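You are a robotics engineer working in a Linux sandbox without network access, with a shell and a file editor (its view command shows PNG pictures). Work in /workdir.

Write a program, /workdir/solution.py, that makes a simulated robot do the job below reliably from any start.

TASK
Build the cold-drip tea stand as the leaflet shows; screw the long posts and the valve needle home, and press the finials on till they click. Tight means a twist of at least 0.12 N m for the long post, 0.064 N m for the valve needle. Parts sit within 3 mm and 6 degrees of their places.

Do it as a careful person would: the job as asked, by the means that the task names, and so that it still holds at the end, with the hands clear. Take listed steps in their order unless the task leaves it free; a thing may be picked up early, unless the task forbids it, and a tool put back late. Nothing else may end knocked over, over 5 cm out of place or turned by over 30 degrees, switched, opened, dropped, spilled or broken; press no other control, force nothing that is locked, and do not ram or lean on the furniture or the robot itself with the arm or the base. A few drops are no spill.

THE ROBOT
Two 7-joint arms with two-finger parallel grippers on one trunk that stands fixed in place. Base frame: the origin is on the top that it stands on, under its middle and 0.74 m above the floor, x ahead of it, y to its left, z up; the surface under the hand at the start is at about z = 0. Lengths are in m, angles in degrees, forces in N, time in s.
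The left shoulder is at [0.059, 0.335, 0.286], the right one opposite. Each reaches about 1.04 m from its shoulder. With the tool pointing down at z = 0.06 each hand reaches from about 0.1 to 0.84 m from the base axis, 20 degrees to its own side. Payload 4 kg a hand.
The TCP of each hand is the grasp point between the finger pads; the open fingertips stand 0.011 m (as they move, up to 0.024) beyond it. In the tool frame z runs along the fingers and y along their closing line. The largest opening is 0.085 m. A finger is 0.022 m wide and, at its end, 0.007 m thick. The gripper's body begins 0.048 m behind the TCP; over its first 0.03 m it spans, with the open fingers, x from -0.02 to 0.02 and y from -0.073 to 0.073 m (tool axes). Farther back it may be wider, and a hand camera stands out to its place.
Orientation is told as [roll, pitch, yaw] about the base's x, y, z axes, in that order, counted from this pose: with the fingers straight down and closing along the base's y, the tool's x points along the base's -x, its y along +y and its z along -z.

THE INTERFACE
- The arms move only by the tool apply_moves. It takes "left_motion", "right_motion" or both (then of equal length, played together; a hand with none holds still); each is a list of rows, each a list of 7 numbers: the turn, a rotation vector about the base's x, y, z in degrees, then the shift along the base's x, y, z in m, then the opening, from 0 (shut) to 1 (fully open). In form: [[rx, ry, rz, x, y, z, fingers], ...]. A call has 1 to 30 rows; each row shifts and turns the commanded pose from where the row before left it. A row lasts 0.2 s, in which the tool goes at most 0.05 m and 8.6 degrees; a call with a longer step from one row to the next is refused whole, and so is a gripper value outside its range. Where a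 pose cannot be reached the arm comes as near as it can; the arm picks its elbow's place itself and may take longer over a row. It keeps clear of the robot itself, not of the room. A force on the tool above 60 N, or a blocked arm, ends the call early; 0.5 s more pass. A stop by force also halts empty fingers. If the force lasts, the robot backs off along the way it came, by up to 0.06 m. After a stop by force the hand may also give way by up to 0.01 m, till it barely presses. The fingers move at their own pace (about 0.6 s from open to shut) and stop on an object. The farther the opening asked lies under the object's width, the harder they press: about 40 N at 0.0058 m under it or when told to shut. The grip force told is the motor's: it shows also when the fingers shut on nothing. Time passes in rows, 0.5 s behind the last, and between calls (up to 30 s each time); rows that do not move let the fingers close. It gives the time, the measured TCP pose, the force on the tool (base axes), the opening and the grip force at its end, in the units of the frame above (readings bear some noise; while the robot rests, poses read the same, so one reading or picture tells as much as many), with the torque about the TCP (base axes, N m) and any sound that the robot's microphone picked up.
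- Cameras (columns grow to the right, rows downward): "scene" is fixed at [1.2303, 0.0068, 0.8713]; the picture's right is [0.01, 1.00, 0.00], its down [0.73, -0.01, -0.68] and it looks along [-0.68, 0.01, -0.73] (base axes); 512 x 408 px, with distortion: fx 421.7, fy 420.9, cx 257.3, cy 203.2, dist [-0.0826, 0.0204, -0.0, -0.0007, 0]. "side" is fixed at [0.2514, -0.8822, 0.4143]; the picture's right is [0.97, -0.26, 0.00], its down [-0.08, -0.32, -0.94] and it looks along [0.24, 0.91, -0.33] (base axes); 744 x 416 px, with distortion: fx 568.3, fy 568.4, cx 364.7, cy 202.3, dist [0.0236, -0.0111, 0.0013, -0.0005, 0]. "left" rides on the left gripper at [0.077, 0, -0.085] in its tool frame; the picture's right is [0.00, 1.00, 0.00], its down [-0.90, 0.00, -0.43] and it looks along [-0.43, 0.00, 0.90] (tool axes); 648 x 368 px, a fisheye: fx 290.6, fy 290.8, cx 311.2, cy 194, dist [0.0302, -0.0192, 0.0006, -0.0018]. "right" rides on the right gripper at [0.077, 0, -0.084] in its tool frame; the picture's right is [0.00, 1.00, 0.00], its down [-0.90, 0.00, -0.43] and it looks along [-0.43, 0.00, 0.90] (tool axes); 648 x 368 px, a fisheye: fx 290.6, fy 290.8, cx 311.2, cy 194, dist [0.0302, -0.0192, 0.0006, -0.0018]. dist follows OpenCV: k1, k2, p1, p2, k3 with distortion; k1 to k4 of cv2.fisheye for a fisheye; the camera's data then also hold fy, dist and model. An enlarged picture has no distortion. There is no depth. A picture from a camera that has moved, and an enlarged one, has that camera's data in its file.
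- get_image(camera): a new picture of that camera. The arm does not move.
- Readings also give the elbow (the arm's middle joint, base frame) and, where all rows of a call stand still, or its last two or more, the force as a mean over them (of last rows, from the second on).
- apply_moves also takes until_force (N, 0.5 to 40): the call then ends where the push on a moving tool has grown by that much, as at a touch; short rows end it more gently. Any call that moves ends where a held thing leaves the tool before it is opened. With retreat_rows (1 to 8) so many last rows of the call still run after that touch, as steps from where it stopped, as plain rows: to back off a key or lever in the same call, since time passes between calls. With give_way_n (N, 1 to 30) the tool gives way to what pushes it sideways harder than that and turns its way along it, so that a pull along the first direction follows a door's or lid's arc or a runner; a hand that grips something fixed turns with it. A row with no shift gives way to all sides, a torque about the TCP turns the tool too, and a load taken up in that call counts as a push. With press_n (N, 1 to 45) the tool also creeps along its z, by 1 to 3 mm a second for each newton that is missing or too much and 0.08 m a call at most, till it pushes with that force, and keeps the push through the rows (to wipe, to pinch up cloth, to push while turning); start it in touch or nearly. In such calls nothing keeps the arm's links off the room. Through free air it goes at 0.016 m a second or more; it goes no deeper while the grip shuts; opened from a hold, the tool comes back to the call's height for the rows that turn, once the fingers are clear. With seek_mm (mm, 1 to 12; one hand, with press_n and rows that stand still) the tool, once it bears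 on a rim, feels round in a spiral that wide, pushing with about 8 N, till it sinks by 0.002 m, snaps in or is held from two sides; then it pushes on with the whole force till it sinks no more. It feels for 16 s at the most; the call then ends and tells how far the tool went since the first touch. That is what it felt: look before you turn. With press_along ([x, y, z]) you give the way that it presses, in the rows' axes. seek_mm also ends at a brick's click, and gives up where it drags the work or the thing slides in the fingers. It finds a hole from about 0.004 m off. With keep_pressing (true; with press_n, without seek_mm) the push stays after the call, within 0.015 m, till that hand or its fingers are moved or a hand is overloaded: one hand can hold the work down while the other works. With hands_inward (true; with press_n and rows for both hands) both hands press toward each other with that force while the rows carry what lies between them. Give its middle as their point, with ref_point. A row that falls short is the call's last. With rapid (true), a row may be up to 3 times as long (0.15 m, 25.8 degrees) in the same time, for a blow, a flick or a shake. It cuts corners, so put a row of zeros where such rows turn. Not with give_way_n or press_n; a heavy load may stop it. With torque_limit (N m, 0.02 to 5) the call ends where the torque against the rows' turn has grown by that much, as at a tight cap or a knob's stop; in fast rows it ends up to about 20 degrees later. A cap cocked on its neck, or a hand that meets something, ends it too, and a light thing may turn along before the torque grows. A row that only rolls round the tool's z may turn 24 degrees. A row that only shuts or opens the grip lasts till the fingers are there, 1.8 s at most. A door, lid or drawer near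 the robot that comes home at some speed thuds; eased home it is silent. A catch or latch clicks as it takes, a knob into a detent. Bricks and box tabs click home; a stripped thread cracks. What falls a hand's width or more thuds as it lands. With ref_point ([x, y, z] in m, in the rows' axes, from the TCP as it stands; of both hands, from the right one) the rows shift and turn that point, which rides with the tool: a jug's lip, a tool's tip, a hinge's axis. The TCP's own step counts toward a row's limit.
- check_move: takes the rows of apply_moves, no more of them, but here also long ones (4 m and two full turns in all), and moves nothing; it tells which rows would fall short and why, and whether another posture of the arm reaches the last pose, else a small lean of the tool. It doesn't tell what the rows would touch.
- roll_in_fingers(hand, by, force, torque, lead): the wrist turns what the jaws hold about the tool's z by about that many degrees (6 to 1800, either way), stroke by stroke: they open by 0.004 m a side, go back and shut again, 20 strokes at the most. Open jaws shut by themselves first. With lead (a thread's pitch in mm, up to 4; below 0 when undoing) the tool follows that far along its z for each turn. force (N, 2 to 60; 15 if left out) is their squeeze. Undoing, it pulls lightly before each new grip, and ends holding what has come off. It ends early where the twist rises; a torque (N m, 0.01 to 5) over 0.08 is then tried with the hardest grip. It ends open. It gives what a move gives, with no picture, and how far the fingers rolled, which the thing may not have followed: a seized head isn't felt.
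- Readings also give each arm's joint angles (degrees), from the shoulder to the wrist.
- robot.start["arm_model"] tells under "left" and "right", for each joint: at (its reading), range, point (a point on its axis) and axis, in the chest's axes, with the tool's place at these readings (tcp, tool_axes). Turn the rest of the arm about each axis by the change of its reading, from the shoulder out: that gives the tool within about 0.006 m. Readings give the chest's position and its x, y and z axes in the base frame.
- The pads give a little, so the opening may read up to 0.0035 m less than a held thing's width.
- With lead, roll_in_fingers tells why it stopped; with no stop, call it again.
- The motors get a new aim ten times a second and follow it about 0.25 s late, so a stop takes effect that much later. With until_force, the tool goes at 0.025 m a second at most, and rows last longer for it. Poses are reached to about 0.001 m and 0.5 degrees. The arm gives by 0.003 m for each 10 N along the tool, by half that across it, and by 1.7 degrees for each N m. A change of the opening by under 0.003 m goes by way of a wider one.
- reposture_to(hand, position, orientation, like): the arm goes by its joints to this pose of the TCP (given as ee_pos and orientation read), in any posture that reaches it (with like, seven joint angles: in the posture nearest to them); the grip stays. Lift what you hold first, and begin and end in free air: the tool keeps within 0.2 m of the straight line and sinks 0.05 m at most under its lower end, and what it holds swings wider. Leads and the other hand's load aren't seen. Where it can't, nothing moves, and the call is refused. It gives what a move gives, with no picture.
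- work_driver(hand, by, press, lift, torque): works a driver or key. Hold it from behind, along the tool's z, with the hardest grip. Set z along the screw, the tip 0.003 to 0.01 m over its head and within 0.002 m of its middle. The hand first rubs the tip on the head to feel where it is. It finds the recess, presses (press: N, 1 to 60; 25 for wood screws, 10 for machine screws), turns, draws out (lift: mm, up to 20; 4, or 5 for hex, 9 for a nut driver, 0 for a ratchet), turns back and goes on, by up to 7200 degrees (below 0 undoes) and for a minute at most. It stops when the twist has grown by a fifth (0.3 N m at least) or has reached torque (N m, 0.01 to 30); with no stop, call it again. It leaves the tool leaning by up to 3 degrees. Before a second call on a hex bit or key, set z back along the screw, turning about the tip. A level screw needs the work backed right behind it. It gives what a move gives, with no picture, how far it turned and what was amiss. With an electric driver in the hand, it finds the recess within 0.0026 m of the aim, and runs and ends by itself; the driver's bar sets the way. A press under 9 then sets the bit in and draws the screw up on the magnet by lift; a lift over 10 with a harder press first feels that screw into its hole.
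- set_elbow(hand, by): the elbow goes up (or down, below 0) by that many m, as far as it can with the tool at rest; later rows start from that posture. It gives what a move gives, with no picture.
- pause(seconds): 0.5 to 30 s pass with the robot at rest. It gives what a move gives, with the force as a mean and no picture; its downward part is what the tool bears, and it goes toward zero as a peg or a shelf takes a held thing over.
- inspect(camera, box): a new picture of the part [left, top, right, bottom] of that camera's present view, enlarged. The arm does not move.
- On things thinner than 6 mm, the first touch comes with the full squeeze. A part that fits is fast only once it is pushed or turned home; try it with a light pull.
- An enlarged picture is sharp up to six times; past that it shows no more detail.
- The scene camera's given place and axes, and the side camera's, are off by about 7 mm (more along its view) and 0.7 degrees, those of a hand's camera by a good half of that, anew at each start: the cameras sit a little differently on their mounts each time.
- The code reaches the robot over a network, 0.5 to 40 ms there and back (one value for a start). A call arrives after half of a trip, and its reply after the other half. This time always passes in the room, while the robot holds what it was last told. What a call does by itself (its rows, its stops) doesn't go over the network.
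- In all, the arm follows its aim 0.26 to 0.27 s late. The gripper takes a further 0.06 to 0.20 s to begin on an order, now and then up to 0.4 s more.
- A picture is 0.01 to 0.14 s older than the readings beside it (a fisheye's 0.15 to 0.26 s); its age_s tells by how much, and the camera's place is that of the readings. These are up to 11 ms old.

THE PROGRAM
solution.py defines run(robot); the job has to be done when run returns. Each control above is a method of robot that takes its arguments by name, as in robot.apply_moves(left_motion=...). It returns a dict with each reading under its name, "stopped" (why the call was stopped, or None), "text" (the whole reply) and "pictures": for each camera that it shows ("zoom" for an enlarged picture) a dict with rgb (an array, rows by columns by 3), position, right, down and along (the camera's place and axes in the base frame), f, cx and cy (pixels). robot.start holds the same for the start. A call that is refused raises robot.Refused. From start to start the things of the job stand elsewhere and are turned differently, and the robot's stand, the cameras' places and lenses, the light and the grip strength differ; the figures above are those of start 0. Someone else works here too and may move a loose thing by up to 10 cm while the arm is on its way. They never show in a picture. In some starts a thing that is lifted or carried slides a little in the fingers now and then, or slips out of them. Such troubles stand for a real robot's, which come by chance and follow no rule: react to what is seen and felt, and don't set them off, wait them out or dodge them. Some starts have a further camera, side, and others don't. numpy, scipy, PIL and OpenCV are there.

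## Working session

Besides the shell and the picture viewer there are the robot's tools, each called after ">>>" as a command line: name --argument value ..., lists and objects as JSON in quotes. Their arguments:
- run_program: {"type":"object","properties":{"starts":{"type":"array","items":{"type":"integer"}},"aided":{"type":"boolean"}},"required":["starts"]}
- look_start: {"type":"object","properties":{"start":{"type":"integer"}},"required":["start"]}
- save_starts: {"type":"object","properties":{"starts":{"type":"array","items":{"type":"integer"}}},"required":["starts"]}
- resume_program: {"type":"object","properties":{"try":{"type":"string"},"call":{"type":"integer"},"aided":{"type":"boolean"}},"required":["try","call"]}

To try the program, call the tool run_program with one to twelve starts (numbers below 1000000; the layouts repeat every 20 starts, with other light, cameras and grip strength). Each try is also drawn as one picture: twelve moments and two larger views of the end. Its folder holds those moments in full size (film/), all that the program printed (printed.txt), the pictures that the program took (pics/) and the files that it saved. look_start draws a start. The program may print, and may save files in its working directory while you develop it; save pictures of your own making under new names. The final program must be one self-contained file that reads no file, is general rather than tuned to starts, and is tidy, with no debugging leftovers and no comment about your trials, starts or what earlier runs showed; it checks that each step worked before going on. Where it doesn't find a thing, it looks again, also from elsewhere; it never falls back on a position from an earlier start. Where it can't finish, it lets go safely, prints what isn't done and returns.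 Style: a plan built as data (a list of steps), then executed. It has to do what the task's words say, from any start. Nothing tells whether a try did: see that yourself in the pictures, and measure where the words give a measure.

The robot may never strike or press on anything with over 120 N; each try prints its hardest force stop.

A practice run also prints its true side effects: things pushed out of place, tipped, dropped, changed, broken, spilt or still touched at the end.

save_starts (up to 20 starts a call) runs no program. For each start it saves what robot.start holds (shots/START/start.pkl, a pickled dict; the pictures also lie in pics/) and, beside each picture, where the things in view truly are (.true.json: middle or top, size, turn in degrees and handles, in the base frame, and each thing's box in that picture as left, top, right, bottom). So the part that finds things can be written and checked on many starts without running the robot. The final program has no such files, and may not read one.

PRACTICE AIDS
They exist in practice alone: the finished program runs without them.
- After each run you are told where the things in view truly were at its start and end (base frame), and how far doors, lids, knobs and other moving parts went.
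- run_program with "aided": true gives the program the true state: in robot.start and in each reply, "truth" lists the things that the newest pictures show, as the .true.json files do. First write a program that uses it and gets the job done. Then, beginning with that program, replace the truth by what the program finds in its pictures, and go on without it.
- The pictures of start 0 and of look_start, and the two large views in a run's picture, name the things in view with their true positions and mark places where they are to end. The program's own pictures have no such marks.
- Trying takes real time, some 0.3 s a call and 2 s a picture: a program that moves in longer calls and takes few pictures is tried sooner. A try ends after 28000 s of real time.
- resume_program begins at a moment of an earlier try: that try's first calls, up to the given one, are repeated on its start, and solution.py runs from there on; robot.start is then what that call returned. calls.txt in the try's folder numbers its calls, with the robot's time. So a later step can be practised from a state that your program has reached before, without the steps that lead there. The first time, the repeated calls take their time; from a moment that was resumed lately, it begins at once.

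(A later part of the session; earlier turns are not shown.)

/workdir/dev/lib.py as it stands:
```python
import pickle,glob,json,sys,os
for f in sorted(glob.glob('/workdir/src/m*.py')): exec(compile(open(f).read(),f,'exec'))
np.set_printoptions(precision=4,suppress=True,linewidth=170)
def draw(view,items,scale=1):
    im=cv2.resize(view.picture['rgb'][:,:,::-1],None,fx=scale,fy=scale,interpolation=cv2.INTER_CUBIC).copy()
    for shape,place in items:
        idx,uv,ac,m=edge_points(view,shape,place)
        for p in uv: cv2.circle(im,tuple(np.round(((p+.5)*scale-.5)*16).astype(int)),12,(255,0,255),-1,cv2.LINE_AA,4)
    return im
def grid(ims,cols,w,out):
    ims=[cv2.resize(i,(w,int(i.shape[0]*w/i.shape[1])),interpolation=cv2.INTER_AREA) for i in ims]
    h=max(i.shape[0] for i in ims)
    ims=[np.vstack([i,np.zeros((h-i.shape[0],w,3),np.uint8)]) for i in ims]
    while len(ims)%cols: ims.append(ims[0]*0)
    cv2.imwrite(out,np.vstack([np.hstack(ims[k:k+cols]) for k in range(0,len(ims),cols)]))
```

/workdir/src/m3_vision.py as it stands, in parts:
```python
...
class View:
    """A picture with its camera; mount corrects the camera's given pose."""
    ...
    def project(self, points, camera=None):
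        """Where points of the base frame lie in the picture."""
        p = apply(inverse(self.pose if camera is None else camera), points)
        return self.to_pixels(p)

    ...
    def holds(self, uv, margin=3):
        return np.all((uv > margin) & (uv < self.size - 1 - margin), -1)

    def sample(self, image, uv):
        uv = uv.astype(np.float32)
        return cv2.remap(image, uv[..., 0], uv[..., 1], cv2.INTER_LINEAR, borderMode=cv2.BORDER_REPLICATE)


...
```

>>> run_program --starts '[10,11,12,13,14,15,16,17,18,19]' --aided true

```text
start 10: the program ran to its end; ended at 38 s after 34 calls; force stops 0; side effects: none; picture: runs/012_start10/film.png
truly, at the start (base frame, m): stand plinth middle [0.484, 0.053, 0.024], turned 45.0 degrees; cork coaster middle [0.74, 0.11, 0.016], turned -78.0 degrees; white beaker middle [0.605, -0.118, 0.042], turned -162.0 degrees; stand shelf middle [0.371, -0.18, 0.025], turned 45.0 degrees; short post middle [0.129, -0.197, 0.011], turned -42.0 degrees; stand shelf middle [0.433, -0.243, 0.025], turned 45.0 degrees; short post middle [0.477, 0.177, 0.054], turned 28.0 degrees; green dripper middle [0.565, 0.346, 0.025], turned 110.0 degrees; leaf strainer middle [0.653, -0.038, 0.033], turned -85.0 degrees; red spreader middle [0.68, 0.36, 0.022], turned 130.0 degrees; water tank middle [0.687, 0.258, 0.048], turned -96.0 degrees; tank lid middle [0.777, 0.332, 0.008], turned 101.0 degrees; long post middle [0.202, -0.131, 0.07], turned 45.0 degrees; brass finial middle [0.405, -0.066, 0.02], turned -131.0 degrees; long post middle [0.251, -0.081, 0.07], turned 45.0 degrees; brass finial middle [0.578, 0.001, 0.02], turned 111.0 degrees
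truly, at the end (base frame, m): stand plinth middle [0.484, 0.053, 0.024], turned 45.0 degrees; cork coaster middle [0.74, 0.11, 0.016], turned -78.0 degrees; white beaker middle [0.605, -0.118, 0.042], turned -162.0 degrees; stand shelf middle [0.371, -0.18, 0.025], turned 45.0 degrees; short post middle [0.129, -0.197, 0.011], turned -42.0 degrees; stand shelf middle [0.433, -0.243, 0.025], turned 45.0 degrees; short post middle [0.477, 0.177, 0.054], turned 28.0 degrees; green dripper middle [0.565, 0.346, 0.025], turned 110.0 degrees; leaf strainer middle [0.653, -0.038, 0.033], turned -85.0 degrees; red spreader middle [0.68, 0.36, 0.022], turned 130.0 degrees; water tank middle [0.687, 0.258, 0.048], turned -96.0 degrees; tank lid middle [0.777, 0.332, 0.008], turned 101.0 degrees; long post middle [0.202, -0.131, 0.07], turned 45.0 degrees; brass finial middle [0.405, -0.066, 0.02], turned -131.0 degrees; long post middle [0.251, -0.081, 0.07], turned 45.0 degrees; brass finial middle [0.578, 0.001, 0.02], turned 111.0 degrees

start 11: the program ran to its end; ended at 46 s after 34 calls; force stops 0; side effects: none; picture: runs/012_start11/film.png
truly, at the start (base frame, m): stand plinth middle [0.484, 0.053, 0.024], turned 45.0 degrees; cork coaster middle [0.598, 0.008, 0.016], turned -142.0 degrees; white beaker middle [0.736, -0.029, 0.038], turned -148.0 degrees; stand shelf middle [0.371, -0.18, 0.025], turned 45.0 degrees; short post middle [0.392, -0.065, 0.054], turned 7.0 degrees; stand shelf middle [0.433, -0.243, 0.025], turned 45.0 degrees; short post middle [0.533, -0.069, 0.054], turned -78.0 degrees; green dripper middle [0.555, 0.209, 0.035], turned 45.0 degrees; leaf strainer middle [0.684, 0.339, 0.033], turned -7.0 degrees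; red spreader middle [0.815, 0.057, 0.017], turned 73.0 degrees; water tank middle [0.668, 0.068, 0.048], turned 59.0 degrees; tank lid middle [0.858, 0.139, 0.018], turned -99.0 degrees; long post middle [0.202, -0.131, 0.07], turned 45.0 degrees; brass finial middle [0.125, -0.079, 0.01], turned 132.0 degrees; long post middle [0.251, -0.081, 0.07], turned 45.0 degrees; brass finial middle [0.307, -0.168, 0.02], turned -138.0 degrees
truly, at the end (base frame, m): stand plinth middle [0.484, 0.053, 0.024], turned 45.0 degrees; cork coaster middle [0.598, 0.008, 0.016], turned -142.0 degrees; white beaker middle [0.736, -0.029, 0.038], turned -148.0 degrees; stand shelf middle [0.371, -0.18, 0.025], turned 45.0 degrees; short post middle [0.392, -0.065, 0.054], turned 7.0 degrees; stand shelf middle [0.433, -0.243, 0.025], turned 45.0 degrees; short post middle [0.533, -0.069, 0.054], turned -78.0 degrees; green dripper middle [0.555, 0.209, 0.035], turned 45.0 degrees; leaf strainer middle [0.684, 0.339, 0.033], turned -7.0 degrees; red spreader middle [0.815, 0.057, 0.017], turned 73.0 degrees; water tank middle [0.668, 0.068, 0.048], turned 59.0 degrees; tank lid middle [0.858, 0.139, 0.018], turned -99.0 degrees; long post middle [0.202, -0.131, 0.07], turned 45.0 degrees; brass finial middle [0.125, -0.079, 0.01], turned 132.0 degrees; long post middle [0.251, -0.081, 0.07], turned 45.0 degrees; brass finial middle [0.307, -0.168, 0.02], turned -138.0 degrees

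start 12: the program ran to its end; ended at 44 s after 34 calls; force stops 0; side effects: none; picture: runs/012_start12/film.png
truly, at the start (base frame, m): stand plinth middle [0.455, 0.03, 0.024], turned 90.0 degrees; cork coaster middle [0.562, 0.084, 0.016], turned -155.0 degrees; white beaker middle [0.674, -0.071, 0.042], turned 164.0 degrees; stand shelf middle [0.54, -0.215, 0.025], turned 90.0 degrees; short post middle [0.338, -0.281, 0.054], turned -100.0 degrees; stand shelf middle [0.628, -0.215, 0.025], turned 90.0 degrees; short post middle [0.689, -0.171, 0.044], turned 137.0 degrees; green dripper middle [0.302, 0.376, 0.025], turned -99.0 degrees; leaf strainer middle [0.64, 0.193, 0.033], turned -104.0 degrees; red spreader middle [0.416, 0.186, 0.022], turned -80.0 degrees; water tank middle [0.534, 0.444, 0.038], turned 61.0 degrees; tank lid middle [0.389, 0.322, 0.018], turned -61.0 degrees; long post middle [0.385, -0.3, 0.07], turned 90.0 degrees; brass finial middle [0.687, -0.285, 0.01], turned -49.0 degrees; long post middle [0.385, -0.23, 0.07], turned 90.0 degrees; brass finial middle [0.444, -0.315, 0.02], turned -144.0 degrees
truly, at the end (base frame, m): stand plinth middle [0.455, 0.03, 0.024], turned 90.0 degrees; cork coaster middle [0.562, 0.084, 0.016], turned -155.0 degrees; white beaker middle [0.674, -0.071, 0.042], turned 164.0 degrees; stand shelf middle [0.54, -0.215, 0.025], turned 90.0 degrees; short post middle [0.338, -0.281, 0.054], turned -100.0 degrees; stand shelf middle [0.628, -0.215, 0.025], turned 90.0 degrees; short post middle [0.689, -0.171, 0.044], turned 137.0 degrees; green dripper middle [0.302, 0.376, 0.025], turned -99.0 degrees; leaf strainer middle [0.64, 0.193, 0.033], turned -104.0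 degrees; red spreader middle [0.416, 0.186, 0.022], turned -80.0 degrees; water tank middle [0.534, 0.444, 0.038], turned 61.0 degrees; tank lid middle [0.389, 0.322, 0.018], turned -61.0 degrees; long post middle [0.385, -0.3, 0.07], turned 90.0 degrees; brass finial middle [0.687, -0.285, 0.01], turned -49.0 degrees; long post middle [0.385, -0.23, 0.07], turned 90.0 degrees; brass finial middle [0.444, -0.315, 0.02], turned -144.0 degrees

start 13: the program ran to its end; ended at 44 s after 34 calls; force stops 0; side effects: none; picture: runs/012_start13/film.png
truly, at the start (base frame, m): stand plinth middle [0.484, 0.053, 0.024], turned 45.0 degrees; cork coaster middle [0.663, -0.05, 0.016], turned 108.0 degrees; white beaker middle [0.745, 0.018, 0.042], turned 146.0 degrees; stand shelf middle [0.371, -0.18, 0.025], turned 45.0 degrees; short post middle [0.115, -0.138, 0.044], turned -82.0 degrees; stand shelf middle [0.433, -0.243, 0.025], turned 45.0 degrees; short post middle [0.483, -0.117, 0.054], turned -19.0 degrees; green dripper middle [0.837, 0.259, 0.025], turned 67.0 degrees; leaf strainer middle [0.847, 0.15, 0.033], turned -38.0 degrees; red spreader middle [0.574, 0.334, 0.016], turned 135.0 degrees; water tank middle [0.742, 0.294, 0.048], turned 92.0 degrees; tank lid middle [0.676, 0.154, 0.018], turned 63.0 degrees; long post middle [0.202, -0.131, 0.07], turned 45.0 degrees; brass finial middle [0.298, -0.283, 0.02], turned -15.0 degrees; long post middle [0.251, -0.081, 0.07], turned 45.0 degrees; brass finial middle [0.569, -0.197, 0.01], turned -127.0 degrees
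truly, at the end (base frame, m): stand plinth middle [0.484, 0.053, 0.024], turned 45.0 degrees; cork coaster middle [0.663, -0.05, 0.016], turned 108.0 degrees; white beaker middle [0.745, 0.018, 0.042], turned 146.0 degrees; stand shelf middle [0.371, -0.18, 0.025], turned 45.0 degrees; short post middle [0.115, -0.138, 0.044], turned -82.0 degrees; stand shelf middle [0.433, -0.243, 0.025], turned 45.0 degrees; short post middle [0.483, -0.117, 0.054], turned -19.0 degrees; green dripper middle [0.837, 0.259, 0.025], turned 67.0 degrees; leaf strainer middle [0.847, 0.15, 0.033], turned -38.0 degrees; red spreader middle [0.574, 0.334, 0.016], turned 135.0 degrees; water tank middle [0.742, 0.294, 0.048], turned 92.0 degrees; tank lid middle [0.676, 0.154, 0.018], turned 63.0 degrees; long post middle [0.202, -0.131, 0.07], turned 45.0 degrees; brass finial middle [0.298, -0.283, 0.02], turned -15.0 degrees; long post middle [0.251, -0.081, 0.07], turned 45.0 degrees; brass finial middle [0.569, -0.197, 0.01], turned -127.0 degrees

start 14: the program ran to its end; ended at 42 s after 34 calls; force stops 0; side effects: none; picture: runs/012_start14/film.png
truly, at the start (base frame, m): stand plinth middle [0.477, 0.032, 0.024], turned -143.0 degrees; cork coaster middle [0.704, 0.006, 0.016], turned 143.0 degrees; white beaker middle [0.615, 0.133, 0.042], turned 120.0 degrees; stand shelf middle [0.371, -0.18, 0.025], turned 45.0 degrees; short post middle [0.141, -0.079, 0.044], turned 87.0 degrees; stand shelf middle [0.433, -0.243, 0.025], turned 45.0 degrees; short post middle [0.496, -0.274, 0.044], turned -173.0 degrees; green dripper middle [0.733, 0.28, 0.035], turned -145.0 degrees; leaf strainer middle [0.783, 0.096, 0.033], turned 123.0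 degrees; red spreader middle [0.647, 0.354, 0.022], turned 42.0 degrees; water tank middle [0.554, 0.256, 0.048], turned 56.0 degrees; tank lid middle [0.859, 0.179, 0.018], turned 98.0 degrees; long post middle [0.202, -0.131, 0.07], turned 45.0 degrees; brass finial middle [0.221, -0.056, 0.02], turned 30.0 degrees; long post middle [0.251, -0.081, 0.07], turned 45.0 degrees; brass finial middle [0.42, 0.154, 0.02], turned -47.0 degrees
truly, at the end (base frame, m): stand plinth middle [0.477, 0.032, 0.024], turned -143.0 degrees; cork coaster middle [0.704, 0.006, 0.016], turned 143.0 degrees; white beaker middle [0.615, 0.133, 0.042], turned 120.0 degrees; stand shelf middle [0.371, -0.18, 0.025], turned 45.0 degrees; short post middle [0.141, -0.079, 0.044], turned 87.0 degrees; stand shelf middle [0.433, -0.243, 0.025], turned 45.0 degrees; short post middle [0.496, -0.274, 0.044], turned -173.0 degrees; green dripper middle [0.733, 0.28, 0.035], turned -145.0 degrees; leaf strainer middle [0.783, 0.096, 0.033], turned 123.0 degrees; red spreader middle [0.647, 0.354, 0.022], turned 42.0 degrees; water tank middle [0.554, 0.256, 0.048], turned 56.0 degrees; tank lid middle [0.859, 0.179, 0.018], turned 98.0 degrees; long post middle [0.202, -0.131, 0.07], turned 45.0 degrees; brass finial middle [0.221, -0.056, 0.02], turned 30.0 degrees; long post middle [0.251, -0.081, 0.07], turned 45.0 degrees; brass finial middle [0.42, 0.154, 0.02], turned -47.0 degrees

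start 15: the program ran to its end; ended at 46 s after 34 calls; force stops 0; side effects: none; picture: runs/012_start15/film.png
truly, at the start (base frame, m): stand plinth middle [0.435, 0.029, 0.024], turned -75.0 degrees; cork coaster middle [0.682, -0.016, 0.014], turned 172.0 degrees; white beaker middle [0.588, -0.047, 0.042], turned -169.0 degrees; stand shelf middle [0.54, -0.215, 0.025], turned 90.0 degrees; short post middle [0.425, -0.299, 0.054], turned -21.0 degrees; stand shelf middle [0.628, -0.215, 0.025], turned 90.0 degrees; short post middle [0.659, 0.078, 0.054], turned -53.0 degrees; green dripper middle [0.348, 0.427, 0.025], turned -124.0 degrees; leaf strainer middle [0.652, 0.166, 0.033], turned 170.0 degrees; red spreader middle [0.302, 0.333, 0.012], turned -164.0 degrees; water tank middle [0.391, 0.2, 0.048], turned -150.0 degrees; tank lid middle [0.383, 0.294, 0.018], turned -53.0 degrees; long post middle [0.385, -0.3, 0.07], turned 90.0 degrees; brass finial middle [0.398, -0.113, 0.02], turned 81.0 degrees; long post middle [0.385, -0.23, 0.07], turned 90.0 degrees; brass finial middle [0.416, -0.372, 0.01], turned 77.0 degrees
truly, at the end (base frame, m): stand plinth middle [0.435, 0.029, 0.024], turned -75.0 degrees; cork coaster middle [0.682, -0.016, 0.014], turned 172.0 degrees; white beaker middle [0.588, -0.047, 0.042], turned -169.0 degrees; stand shelf middle [0.54, -0.215, 0.025], turned 90.0 degrees; short post middle [0.425, -0.299, 0.054], turned -21.0 degrees; stand shelf middle [0.628, -0.215, 0.025], turned 90.0 degrees; short post middle [0.659, 0.078, 0.054], turned -53.0 degrees; green dripper middle [0.348, 0.427, 0.025], turned -124.0 degrees; leaf strainer middle [0.652, 0.166, 0.033], turned 170.0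 degrees; red spreader middle [0.302, 0.333, 0.012], turned -164.0 degrees; water tank middle [0.391, 0.2, 0.048], turned -150.0 degrees; tank lid middle [0.383, 0.294, 0.018], turned -53.0 degrees; long post middle [0.385, -0.3, 0.07], turned 90.0 degrees; brass finial middle [0.398, -0.113, 0.02], turned 81.0 degrees; long post middle [0.385, -0.23, 0.07], turned 90.0 degrees; brass finial middle [0.416, -0.372, 0.01], turned 77.0 degrees

start 16: the program ran to its end; ended at 45 s after 34 calls; force stops 0; side effects: none; picture: runs/012_start16/film.png
truly, at the start (base frame, m): stand plinth middle [0.494, 0.061, 0.024], turned 45.0 degrees; cork coaster middle [0.625, -0.018, 0.016], turned -37.0 degrees; white beaker middle [0.568, -0.131, 0.042], turned -85.0 degrees; stand shelf middle [0.38, -0.171, 0.025], turned 45.0 degrees; short post middle [0.163, -0.17, 0.044], turned 132.0 degrees; stand shelf middle [0.442, -0.234, 0.025], turned 45.0 degrees; short post middle [0.275, -0.15, 0.054], turned 51.0 degrees; green dripper middle [0.551, 0.222, 0.035], turned -2.0 degrees; leaf strainer middle [0.634, 0.344, 0.033], turned -140.0 degrees; red spreader middle [0.862, 0.163, 0.022], turned -40.0 degrees; water tank middle [0.705, 0.301, 0.048], turned -65.0 degrees; tank lid middle [0.807, 0.064, 0.018], turned -175.0 degrees; long post middle [0.21, -0.121, 0.07], turned 45.0 degrees; brass finial middle [0.258, -0.01, 0.02], turned 41.0 degrees; long post middle [0.26, -0.072, 0.07], turned 45.0 degrees; brass finial middle [0.348, 0.053, 0.02], turned -30.0 degrees
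truly, at the end (base frame, m): stand plinth middle [0.494, 0.061, 0.024], turned 45.0 degrees; cork coaster middle [0.625, -0.018, 0.016], turned -37.0 degrees; white beaker middle [0.568, -0.131, 0.042], turned -85.0 degrees; stand shelf middle [0.38, -0.171, 0.025], turned 45.0 degrees; short post middle [0.163, -0.17, 0.044], turned 132.0 degrees; stand shelf middle [0.442, -0.234, 0.025], turned 45.0 degrees; short post middle [0.275, -0.15, 0.054], turned 51.0 degrees; green dripper middle [0.551, 0.222, 0.035], turned -2.0 degrees; leaf strainer middle [0.634, 0.344, 0.033], turned -140.0 degrees; red spreader middle [0.862, 0.163, 0.022], turned -40.0 degrees; water tank middle [0.705, 0.301, 0.048], turned -65.0 degrees; tank lid middle [0.807, 0.064, 0.018], turned -175.0 degrees; long post middle [0.21, -0.121, 0.07], turned 45.0 degrees; brass finial middle [0.258, -0.01, 0.02], turned 41.0 degrees; long post middle [0.26, -0.072, 0.07], turned 45.0 degrees; brass finial middle [0.348, 0.053, 0.02], turned -30.0 degrees

start 17: the program ran to its end; ended at 42 s after 34 calls; force stops 0; side effects: none; picture: runs/012_start17/film.png
truly, at the start (base frame, m): stand plinth middle [0.484, 0.053, 0.024], turned 45.0 degrees; cork coaster middle [0.678, 0.045, 0.016], turned 114.0 degrees; white beaker middle [0.599, 0.237, 0.042], turned 53.0 degrees; stand shelf middle [0.371, -0.18, 0.025], turned 45.0 degrees; short post middle [0.387, 0.118, 0.054], turned -172.0 degrees; stand shelf middle [0.433, -0.243, 0.025], turned 45.0 degrees; short post middle [0.388, -0.067, 0.054], turned -84.0 degrees; green dripper middle [0.556, 0.364, 0.025], turned 159.0 degrees; leaf strainer middle [0.625, -0.04, 0.033], turned -142.0 degrees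; red spreader middle [0.779, 0.344, 0.012], turned -24.0 degrees; water tank middle [0.475, 0.182, 0.048], turned 45.0 degrees; tank lid middle [0.824, 0.284, 0.008], turned -43.0 degrees; long post middle [0.202, -0.131, 0.07], turned 45.0 degrees; brass finial middle [0.32, 0.019, 0.02], turned 122.0 degrees; long post middle [0.251, -0.081, 0.07], turned 45.0 degrees; brass finial middle [0.275, -0.054, 0.02], turned -55.0 degrees
truly, at the end (base frame, m): stand plinth middle [0.484, 0.053, 0.024], turned 45.0 degrees; cork coaster middle [0.678, 0.045, 0.016], turned 114.0 degrees; white beaker middle [0.599, 0.237, 0.042], turned 53.0 degrees; stand shelf middle [0.371, -0.18, 0.025], turned 45.0 degrees; short post middle [0.387, 0.118, 0.054], turned -172.0 degrees; stand shelf middle [0.433, -0.243, 0.025], turned 45.0 degrees; short post middle [0.388, -0.067, 0.054], turned -84.0 degrees; green dripper middle [0.556, 0.364, 0.025], turned 159.0 degrees; leaf strainer middle [0.625, -0.04, 0.033], turned -142.0 degrees; red spreader middle [0.779, 0.344, 0.012], turned -24.0 degrees; water tank middle [0.475, 0.182, 0.048], turned 45.0 degrees; tank lid middle [0.824, 0.284, 0.008], turned -43.0 degrees; long post middle [0.202, -0.131, 0.07], turned 45.0 degrees; brass finial middle [0.32, 0.019, 0.02], turned 122.0 degrees; long post middle [0.251, -0.081, 0.07], turned 45.0 degrees; brass finial middle [0.275, -0.054, 0.02], turned -55.0 degrees

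start 18: the program ran to its end; ended at 46 s after 34 calls; force stops 0; side effects: none; picture: runs/012_start18/film.png
truly, at the start (base frame, m): stand plinth middle [0.464, 0.051, 0.024], turned -133.0 degrees; cork coaster middle [0.741, 0.034, 0.016], turned 17.0 degrees; white beaker middle [0.547, 0.195, 0.042], turned 5.0 degrees; stand shelf middle [0.381, -0.179, 0.025], turned 46.0 degrees; short post middle [0.208, 0.003, 0.011], turned 47.0 degrees; stand shelf middle [0.444, -0.24, 0.025], turned 46.0 degrees; short post middle [0.157, -0.175, 0.044], turned 95.0 degrees; green dripper middle [0.831, 0.197, 0.035], turned -159.0 degrees; leaf strainer middle [0.617, 0.4, 0.023], turned 133.0 degrees; red spreader middle [0.724, 0.34, 0.022], turned 127.0 degrees; water tank middle [0.601, 0.283, 0.048], turned -95.0 degrees; tank lid middle [0.614, 0.009, 0.018], turned -135.0 degrees; long post middle [0.21, -0.133, 0.07], turned 46.0 degrees; brass finial middle [0.171, -0.107, 0.02], turned -95.0 degrees; long post middle [0.258, -0.082, 0.07], turned 46.0 degrees; brass finial middle [0.328, -0.004, 0.02], turned -118.0 degrees
truly, at the end (base frame, m): stand plinth middle [0.464, 0.051, 0.024], turned -133.0 degrees; cork coaster middle [0.741, 0.034, 0.016], turned 17.0 degrees; white beaker middle [0.547, 0.195, 0.042], turned 5.0 degrees; stand shelf middle [0.381, -0.179, 0.025], turned 46.0 degrees; short post middle [0.208, 0.003, 0.011], turned 47.0 degrees; stand shelf middle [0.444, -0.24, 0.025], turned 46.0 degrees; short post middle [0.157, -0.175, 0.044], turned 95.0 degrees; green dripper middle [0.831, 0.197, 0.035], turned -159.0 degrees; leaf strainer middle [0.617, 0.4, 0.023], turned 133.0 degrees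; red spreader middle [0.724, 0.34, 0.022], turned 127.0 degrees; water tank middle [0.601, 0.283, 0.048], turned -95.0 degrees; tank lid middle [0.614, 0.009, 0.018], turned -135.0 degrees; long post middle [0.21, -0.133, 0.07], turned 46.0 degrees; brass finial middle [0.171, -0.107, 0.02], turned -95.0 degrees; long post middle [0.258, -0.082, 0.07], turned 46.0 degrees; brass finial middle [0.328, -0.004, 0.02], turned -118.0 degrees

start 19: the program ran to its end; ended at 46 s after 34 calls; force stops 0; side effects: none; picture: runs/012_start19/film.png
truly, at the start (base frame, m): stand plinth middle [0.484, 0.053, 0.024], turned 45.0 degrees; cork coaster middle [0.846, 0.141, 0.016], turned 115.0 degrees; white beaker middle [0.567, -0.14, 0.042], turned 132.0 degrees; stand shelf middle [0.371, -0.18, 0.025], turned 45.0 degrees; short post middle [0.268, -0.129, 0.054], turned 102.0 degrees; stand shelf middle [0.433, -0.243, 0.025], turned 45.0 degrees; short post middle [0.122, -0.062, 0.011], turned 45.0 degrees; green dripper middle [0.647, 0.192, 0.035], turned 68.0 degrees; leaf strainer middle [0.748, 0.388, 0.022], turned -81.0 degrees; red spreader middle [0.447, 0.161, 0.022], turned 53.0 degrees; water tank middle [0.639, 0.015, 0.048], turned 71.0 degrees; tank lid middle [0.839, 0.295, 0.008], turned -44.0 degrees; long post middle [0.202, -0.131, 0.07], turned 45.0 degrees; brass finial middle [0.342, 0.057, 0.02], turned 149.0 degrees; long post middle [0.251, -0.081, 0.07], turned 45.0 degrees; brass finial middle [0.17, -0.215, 0.01], turned -150.0 degrees
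truly, at the end (base frame, m): stand plinth middle [0.484, 0.053, 0.024], turned 45.0 degrees; cork coaster middle [0.846, 0.141, 0.016], turned 115.0 degrees; white beaker middle [0.567, -0.14, 0.042], turned 132.0 degrees; stand shelf middle [0.371, -0.18, 0.025], turned 45.0 degrees; short post middle [0.268, -0.129, 0.054], turned 102.0 degrees; stand shelf middle [0.433, -0.243, 0.025], turned 45.0 degrees; short post middle [0.122, -0.062, 0.011], turned 45.0 degrees; green dripper middle [0.647, 0.192, 0.035], turned 68.0 degrees; leaf strainer middle [0.748, 0.388, 0.022], turned -81.0 degrees; red spreader middle [0.447, 0.161, 0.022], turned 53.0 degrees; water tank middle [0.639, 0.015, 0.048], turned 71.0 degrees; tank lid middle [0.839, 0.295, 0.008], turned -44.0 degrees; long post middle [0.202, -0.131, 0.07], turned 45.0 degrees; brass finial middle [0.342, 0.057, 0.02], turned 149.0 degrees; long post middle [0.251, -0.081, 0.07], turned 45.0 degrees; brass finial middle [0.17, -0.215, 0.01], turned -150.0 degrees
```

```bash
cd /workdir && cat >> dev/lib.py <<'E'
def survey(i):
    return pickle.load(open(sorted(glob.glob(f'/workdir/runs/01[12]_start{i}/survey.pkl'))[0],'rb'))
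E
cat > dev/t2.py <<'E'
exec(open('/workdir/dev/lib.py').read())
i=int(sys.argv[1]); S=survey(i)
V=S['views']
print([(v['tag'],v['rgb'].shape,round(v['f'])) for v in V])
order=[0,2,4,1,3,5]
grid([np.rot90(V[k]['rgb'][:,:,::-1],1) for k in order],3,648,'pics/a.png')
E
python3 dev/t2.py 1; ls runs | tail -3
```

```text
[('survey', (648, 648, 3), 366), ('survey', (648, 648, 3), 366), ('survey', (648, 648, 3), 366), ('survey', (648, 648, 3), 366), ('survey', (648, 648, 3), 366), ('survey', (648, 648, 3), 366), ('plinth', (648, 648, 3), 841), ('plinth', (648, 648, 3), 841), ('plinth', (648, 648, 3), 843), ('plinth', (648, 648, 3), 857), ('plinth', (648, 648, 3), 826), ('plinth', (648, 648, 3), 825), ('wide', (648, 648, 3), 218)]
012_start17
012_start18
012_start19
```

View /workdir/pics/a.png

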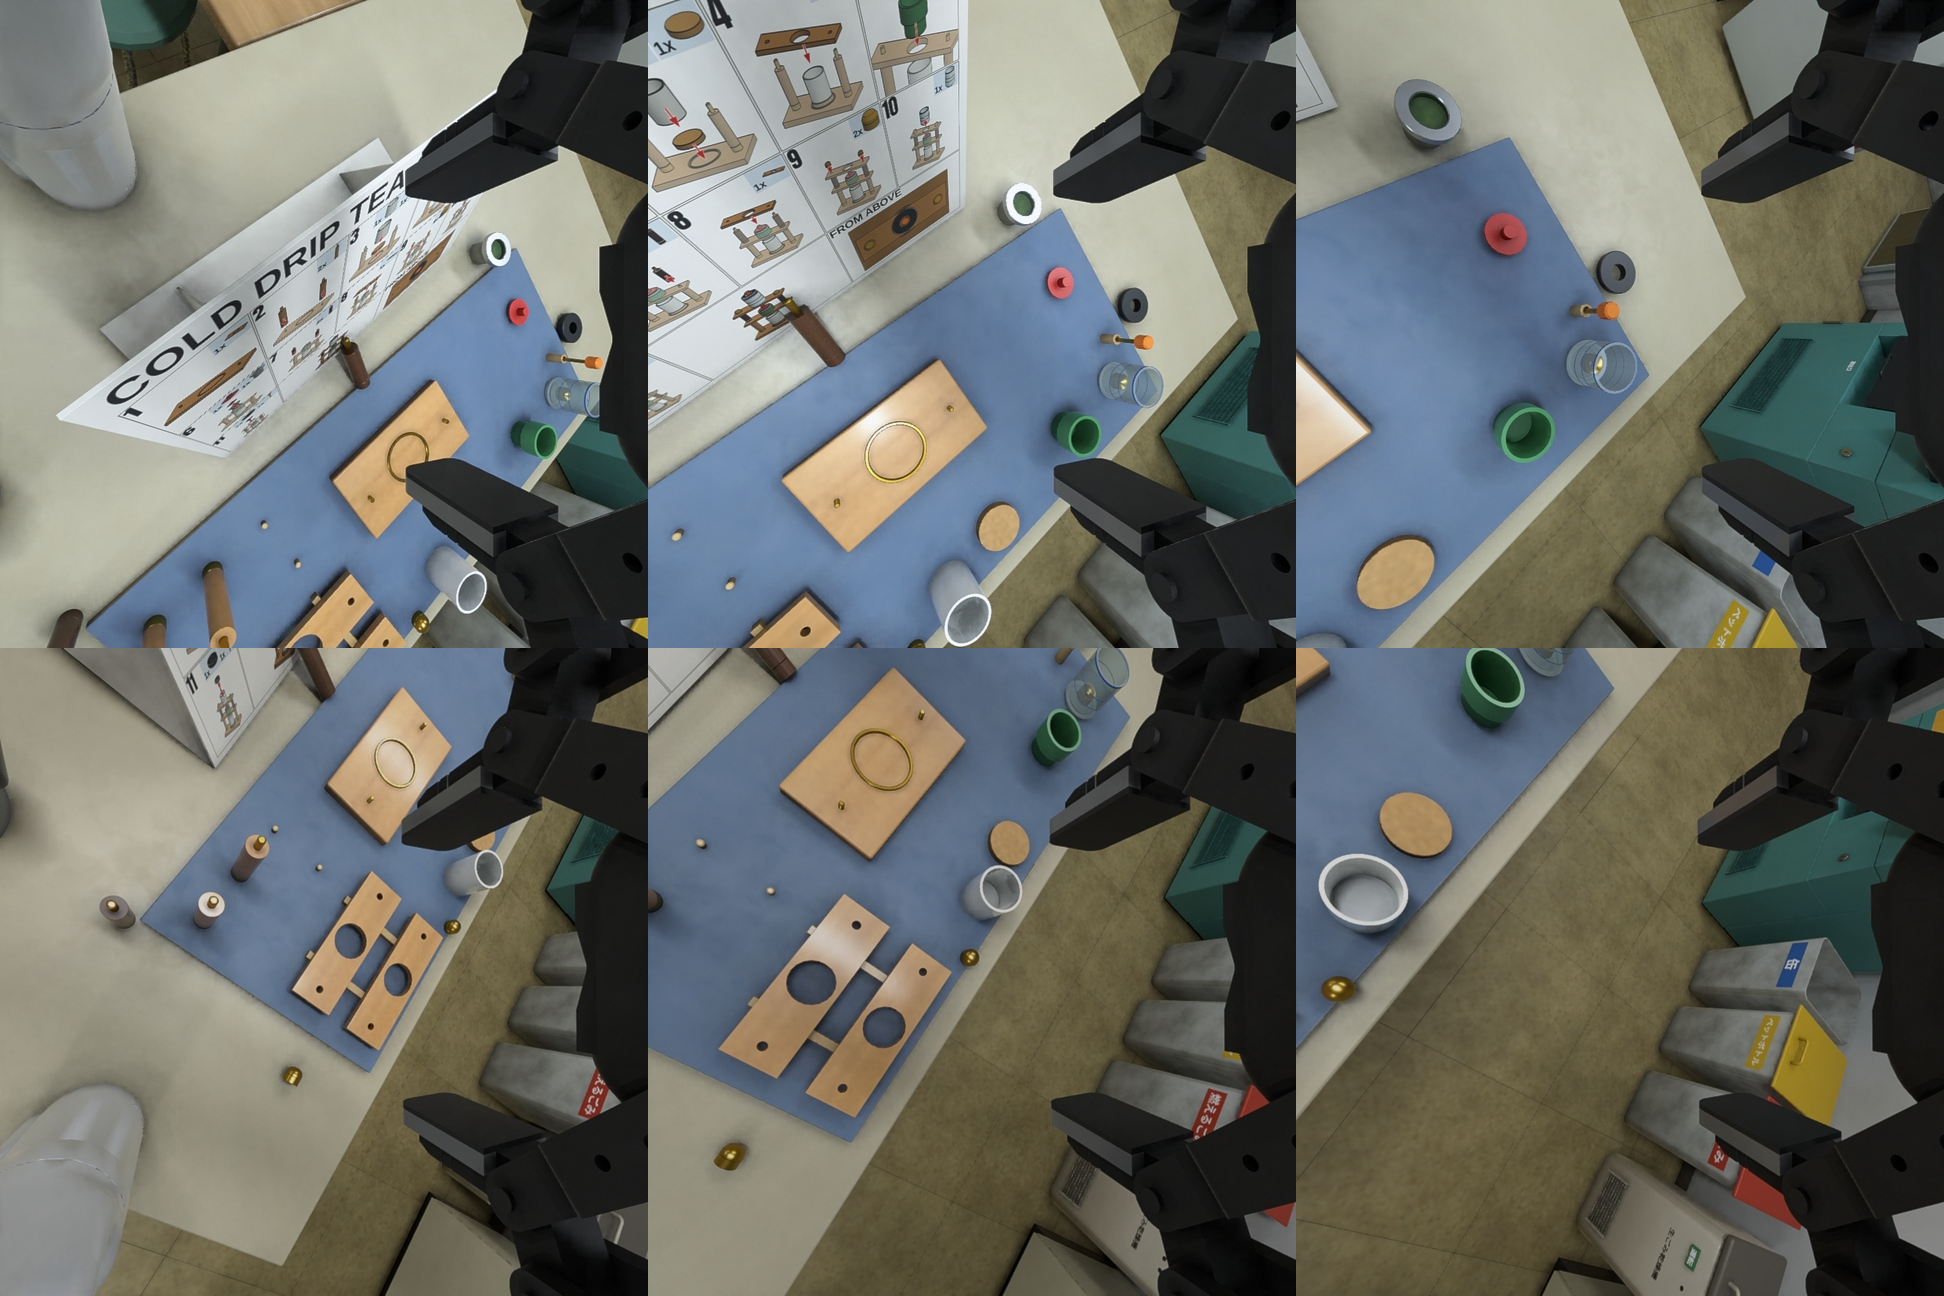

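```bash
cd /workdir && ls -la --time-style=full-iso runs/012_start10 runs/012_start19 runs/011_start0 | awk '{print $7,$9}' | tr '\n' ' '; ls --time-style=full-iso -l runs/012_start19/pics | awk '{print $7,$9}' | head -8; ls -l --time-style=full-iso dev/e4.py; cat > dev/t2.py <<'E'
exec(open('/workdir/dev/lib.py').read())
ims=[]
for i in range(20):
    V=survey(i)['views']; ims.append(np.rot90(V[2]['rgb'][:,:,::-1],1)[:,:500])
grid(ims,7,280,'pics/a.png')
E
python3 dev/t2.py
```

```text
    15:53:49.570799699 . 15:56:35.818792596 .. 00:00:00.000000000 calls.txt 15:53:49.562799699 film 00:00:00.000000000 film.png 15:53:36.786800245 log.txt 15:53:38.645658137 pics 15:51:56.676443020 printed.txt 15:51:56.103451662 solution.py 15:53:38.666800165 survey.pkl       15:57:20.498790688 . 15:56:35.818792596 .. 00:00:00.000000000 calls.txt 15:57:20.490790688 film 00:00:00.000000000 film.png 15:57:05.901327736 log.txt 15:57:08.505488184 pics 15:55:48.858794603 printed.txt 15:55:48.316398628 solution.py 15:57:08.522791199 survey.pkl       15:56:48.522792054 . 15:56:35.818792596 .. 00:00:00.000000000 calls.txt 15:56:48.510792054 film 00:00:00.000000000 film.png 15:56:32.790792726 log.txt 15:56:36.144197327 pics 15:55:05.154884028 printed.txt 15:55:04.589235377 solution.py 15:56:36.174792581 survey.pkl  
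00:00:00.000000000 000_left.json
00:00:00.000000000 000_left.png
00:00:00.000000000 000_right.json
00:00:00.000000000 000_right.png
00:00:00.000000000 000_scene.json
00:00:00.000000000 000_scene.png
00:00:00.000000000 000_side.json
-rw-r--r-- 1 agent agent 1654 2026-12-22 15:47:23.490816192 +0000 dev/e4.py
```

View /workdir/pics/a.png

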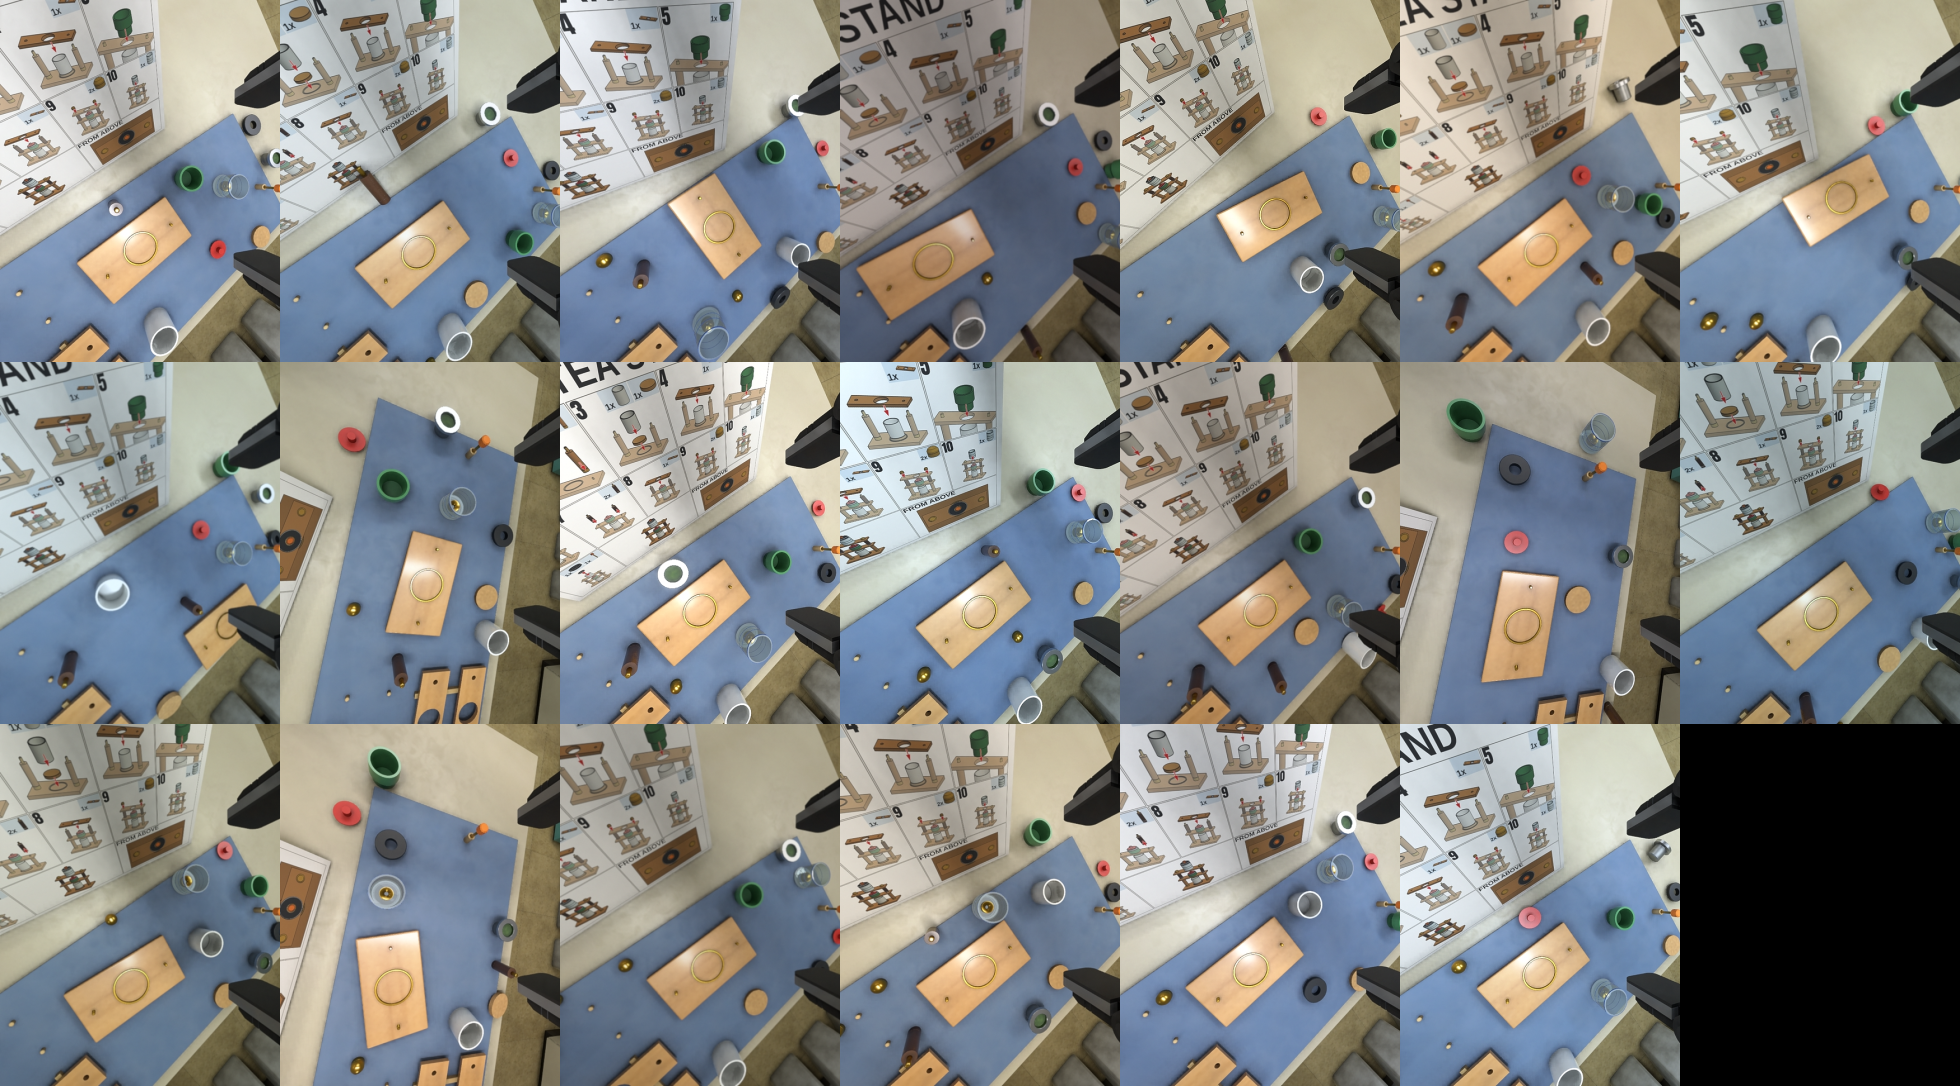

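```bash
cd /workdir && for d in runs/01[12]_start*; do echo -n "$(basename $d) $(date -r $d/printed.txt +%T) $(date -r $d/survey.pkl +%T) | "; done; echo; cat > dev/t2.py <<'E'
exec(open('/workdir/dev/lib.py').read())
def ortho(v,z,x0=0,x1=1.0,y0=-.5,y1=.6,c=.001):
    X,Y=np.meshgrid(np.arange(x0,x1,c),np.arange(y1,y0,-c))
    uv=v.project(np.stack([X,Y,X*0+z],-1)); im=v.sample(v.picture['rgb'],uv); im[~v.holds(uv)]=0
    return im[:,:,::-1]
V=[View(z) for z in survey(int(sys.argv[1]))['views']]
grid([ortho(V[k],0.01) for k in (0,2,4,1,3,5)],3,660,'pics/a.png')
E
python3 dev/t2.py 6
```

```text
011_start0 15:51:56 15:53:38 | 011_start1 15:50:55 15:52:51 | 011_start2 15:52:02 15:53:37 | 011_start3 15:49:47 15:51:43 | 011_start4 15:50:51 15:52:45 | 011_start5 15:49:44 15:51:42 | 011_start6 15:49:46 15:51:47 | 011_start7 15:49:43 15:51:36 | 011_start8 15:50:47 15:52:36 | 011_start9 15:50:58 15:53:00 | 012_start10 15:55:48 15:57:08 | 012_start11 15:55:49 15:57:23 | 012_start12 15:55:48 15:57:19 | 012_start13 15:55:05 15:56:40 | 012_start14 15:56:36 15:57:55 | 012_start15 15:56:33 15:57:57 | 012_start16 15:55:02 15:56:31 | 012_start17 15:55:46 15:57:17 | 012_start18 15:55:08 15:56:44 | 012_start19 15:55:05 15:56:36 | 
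```

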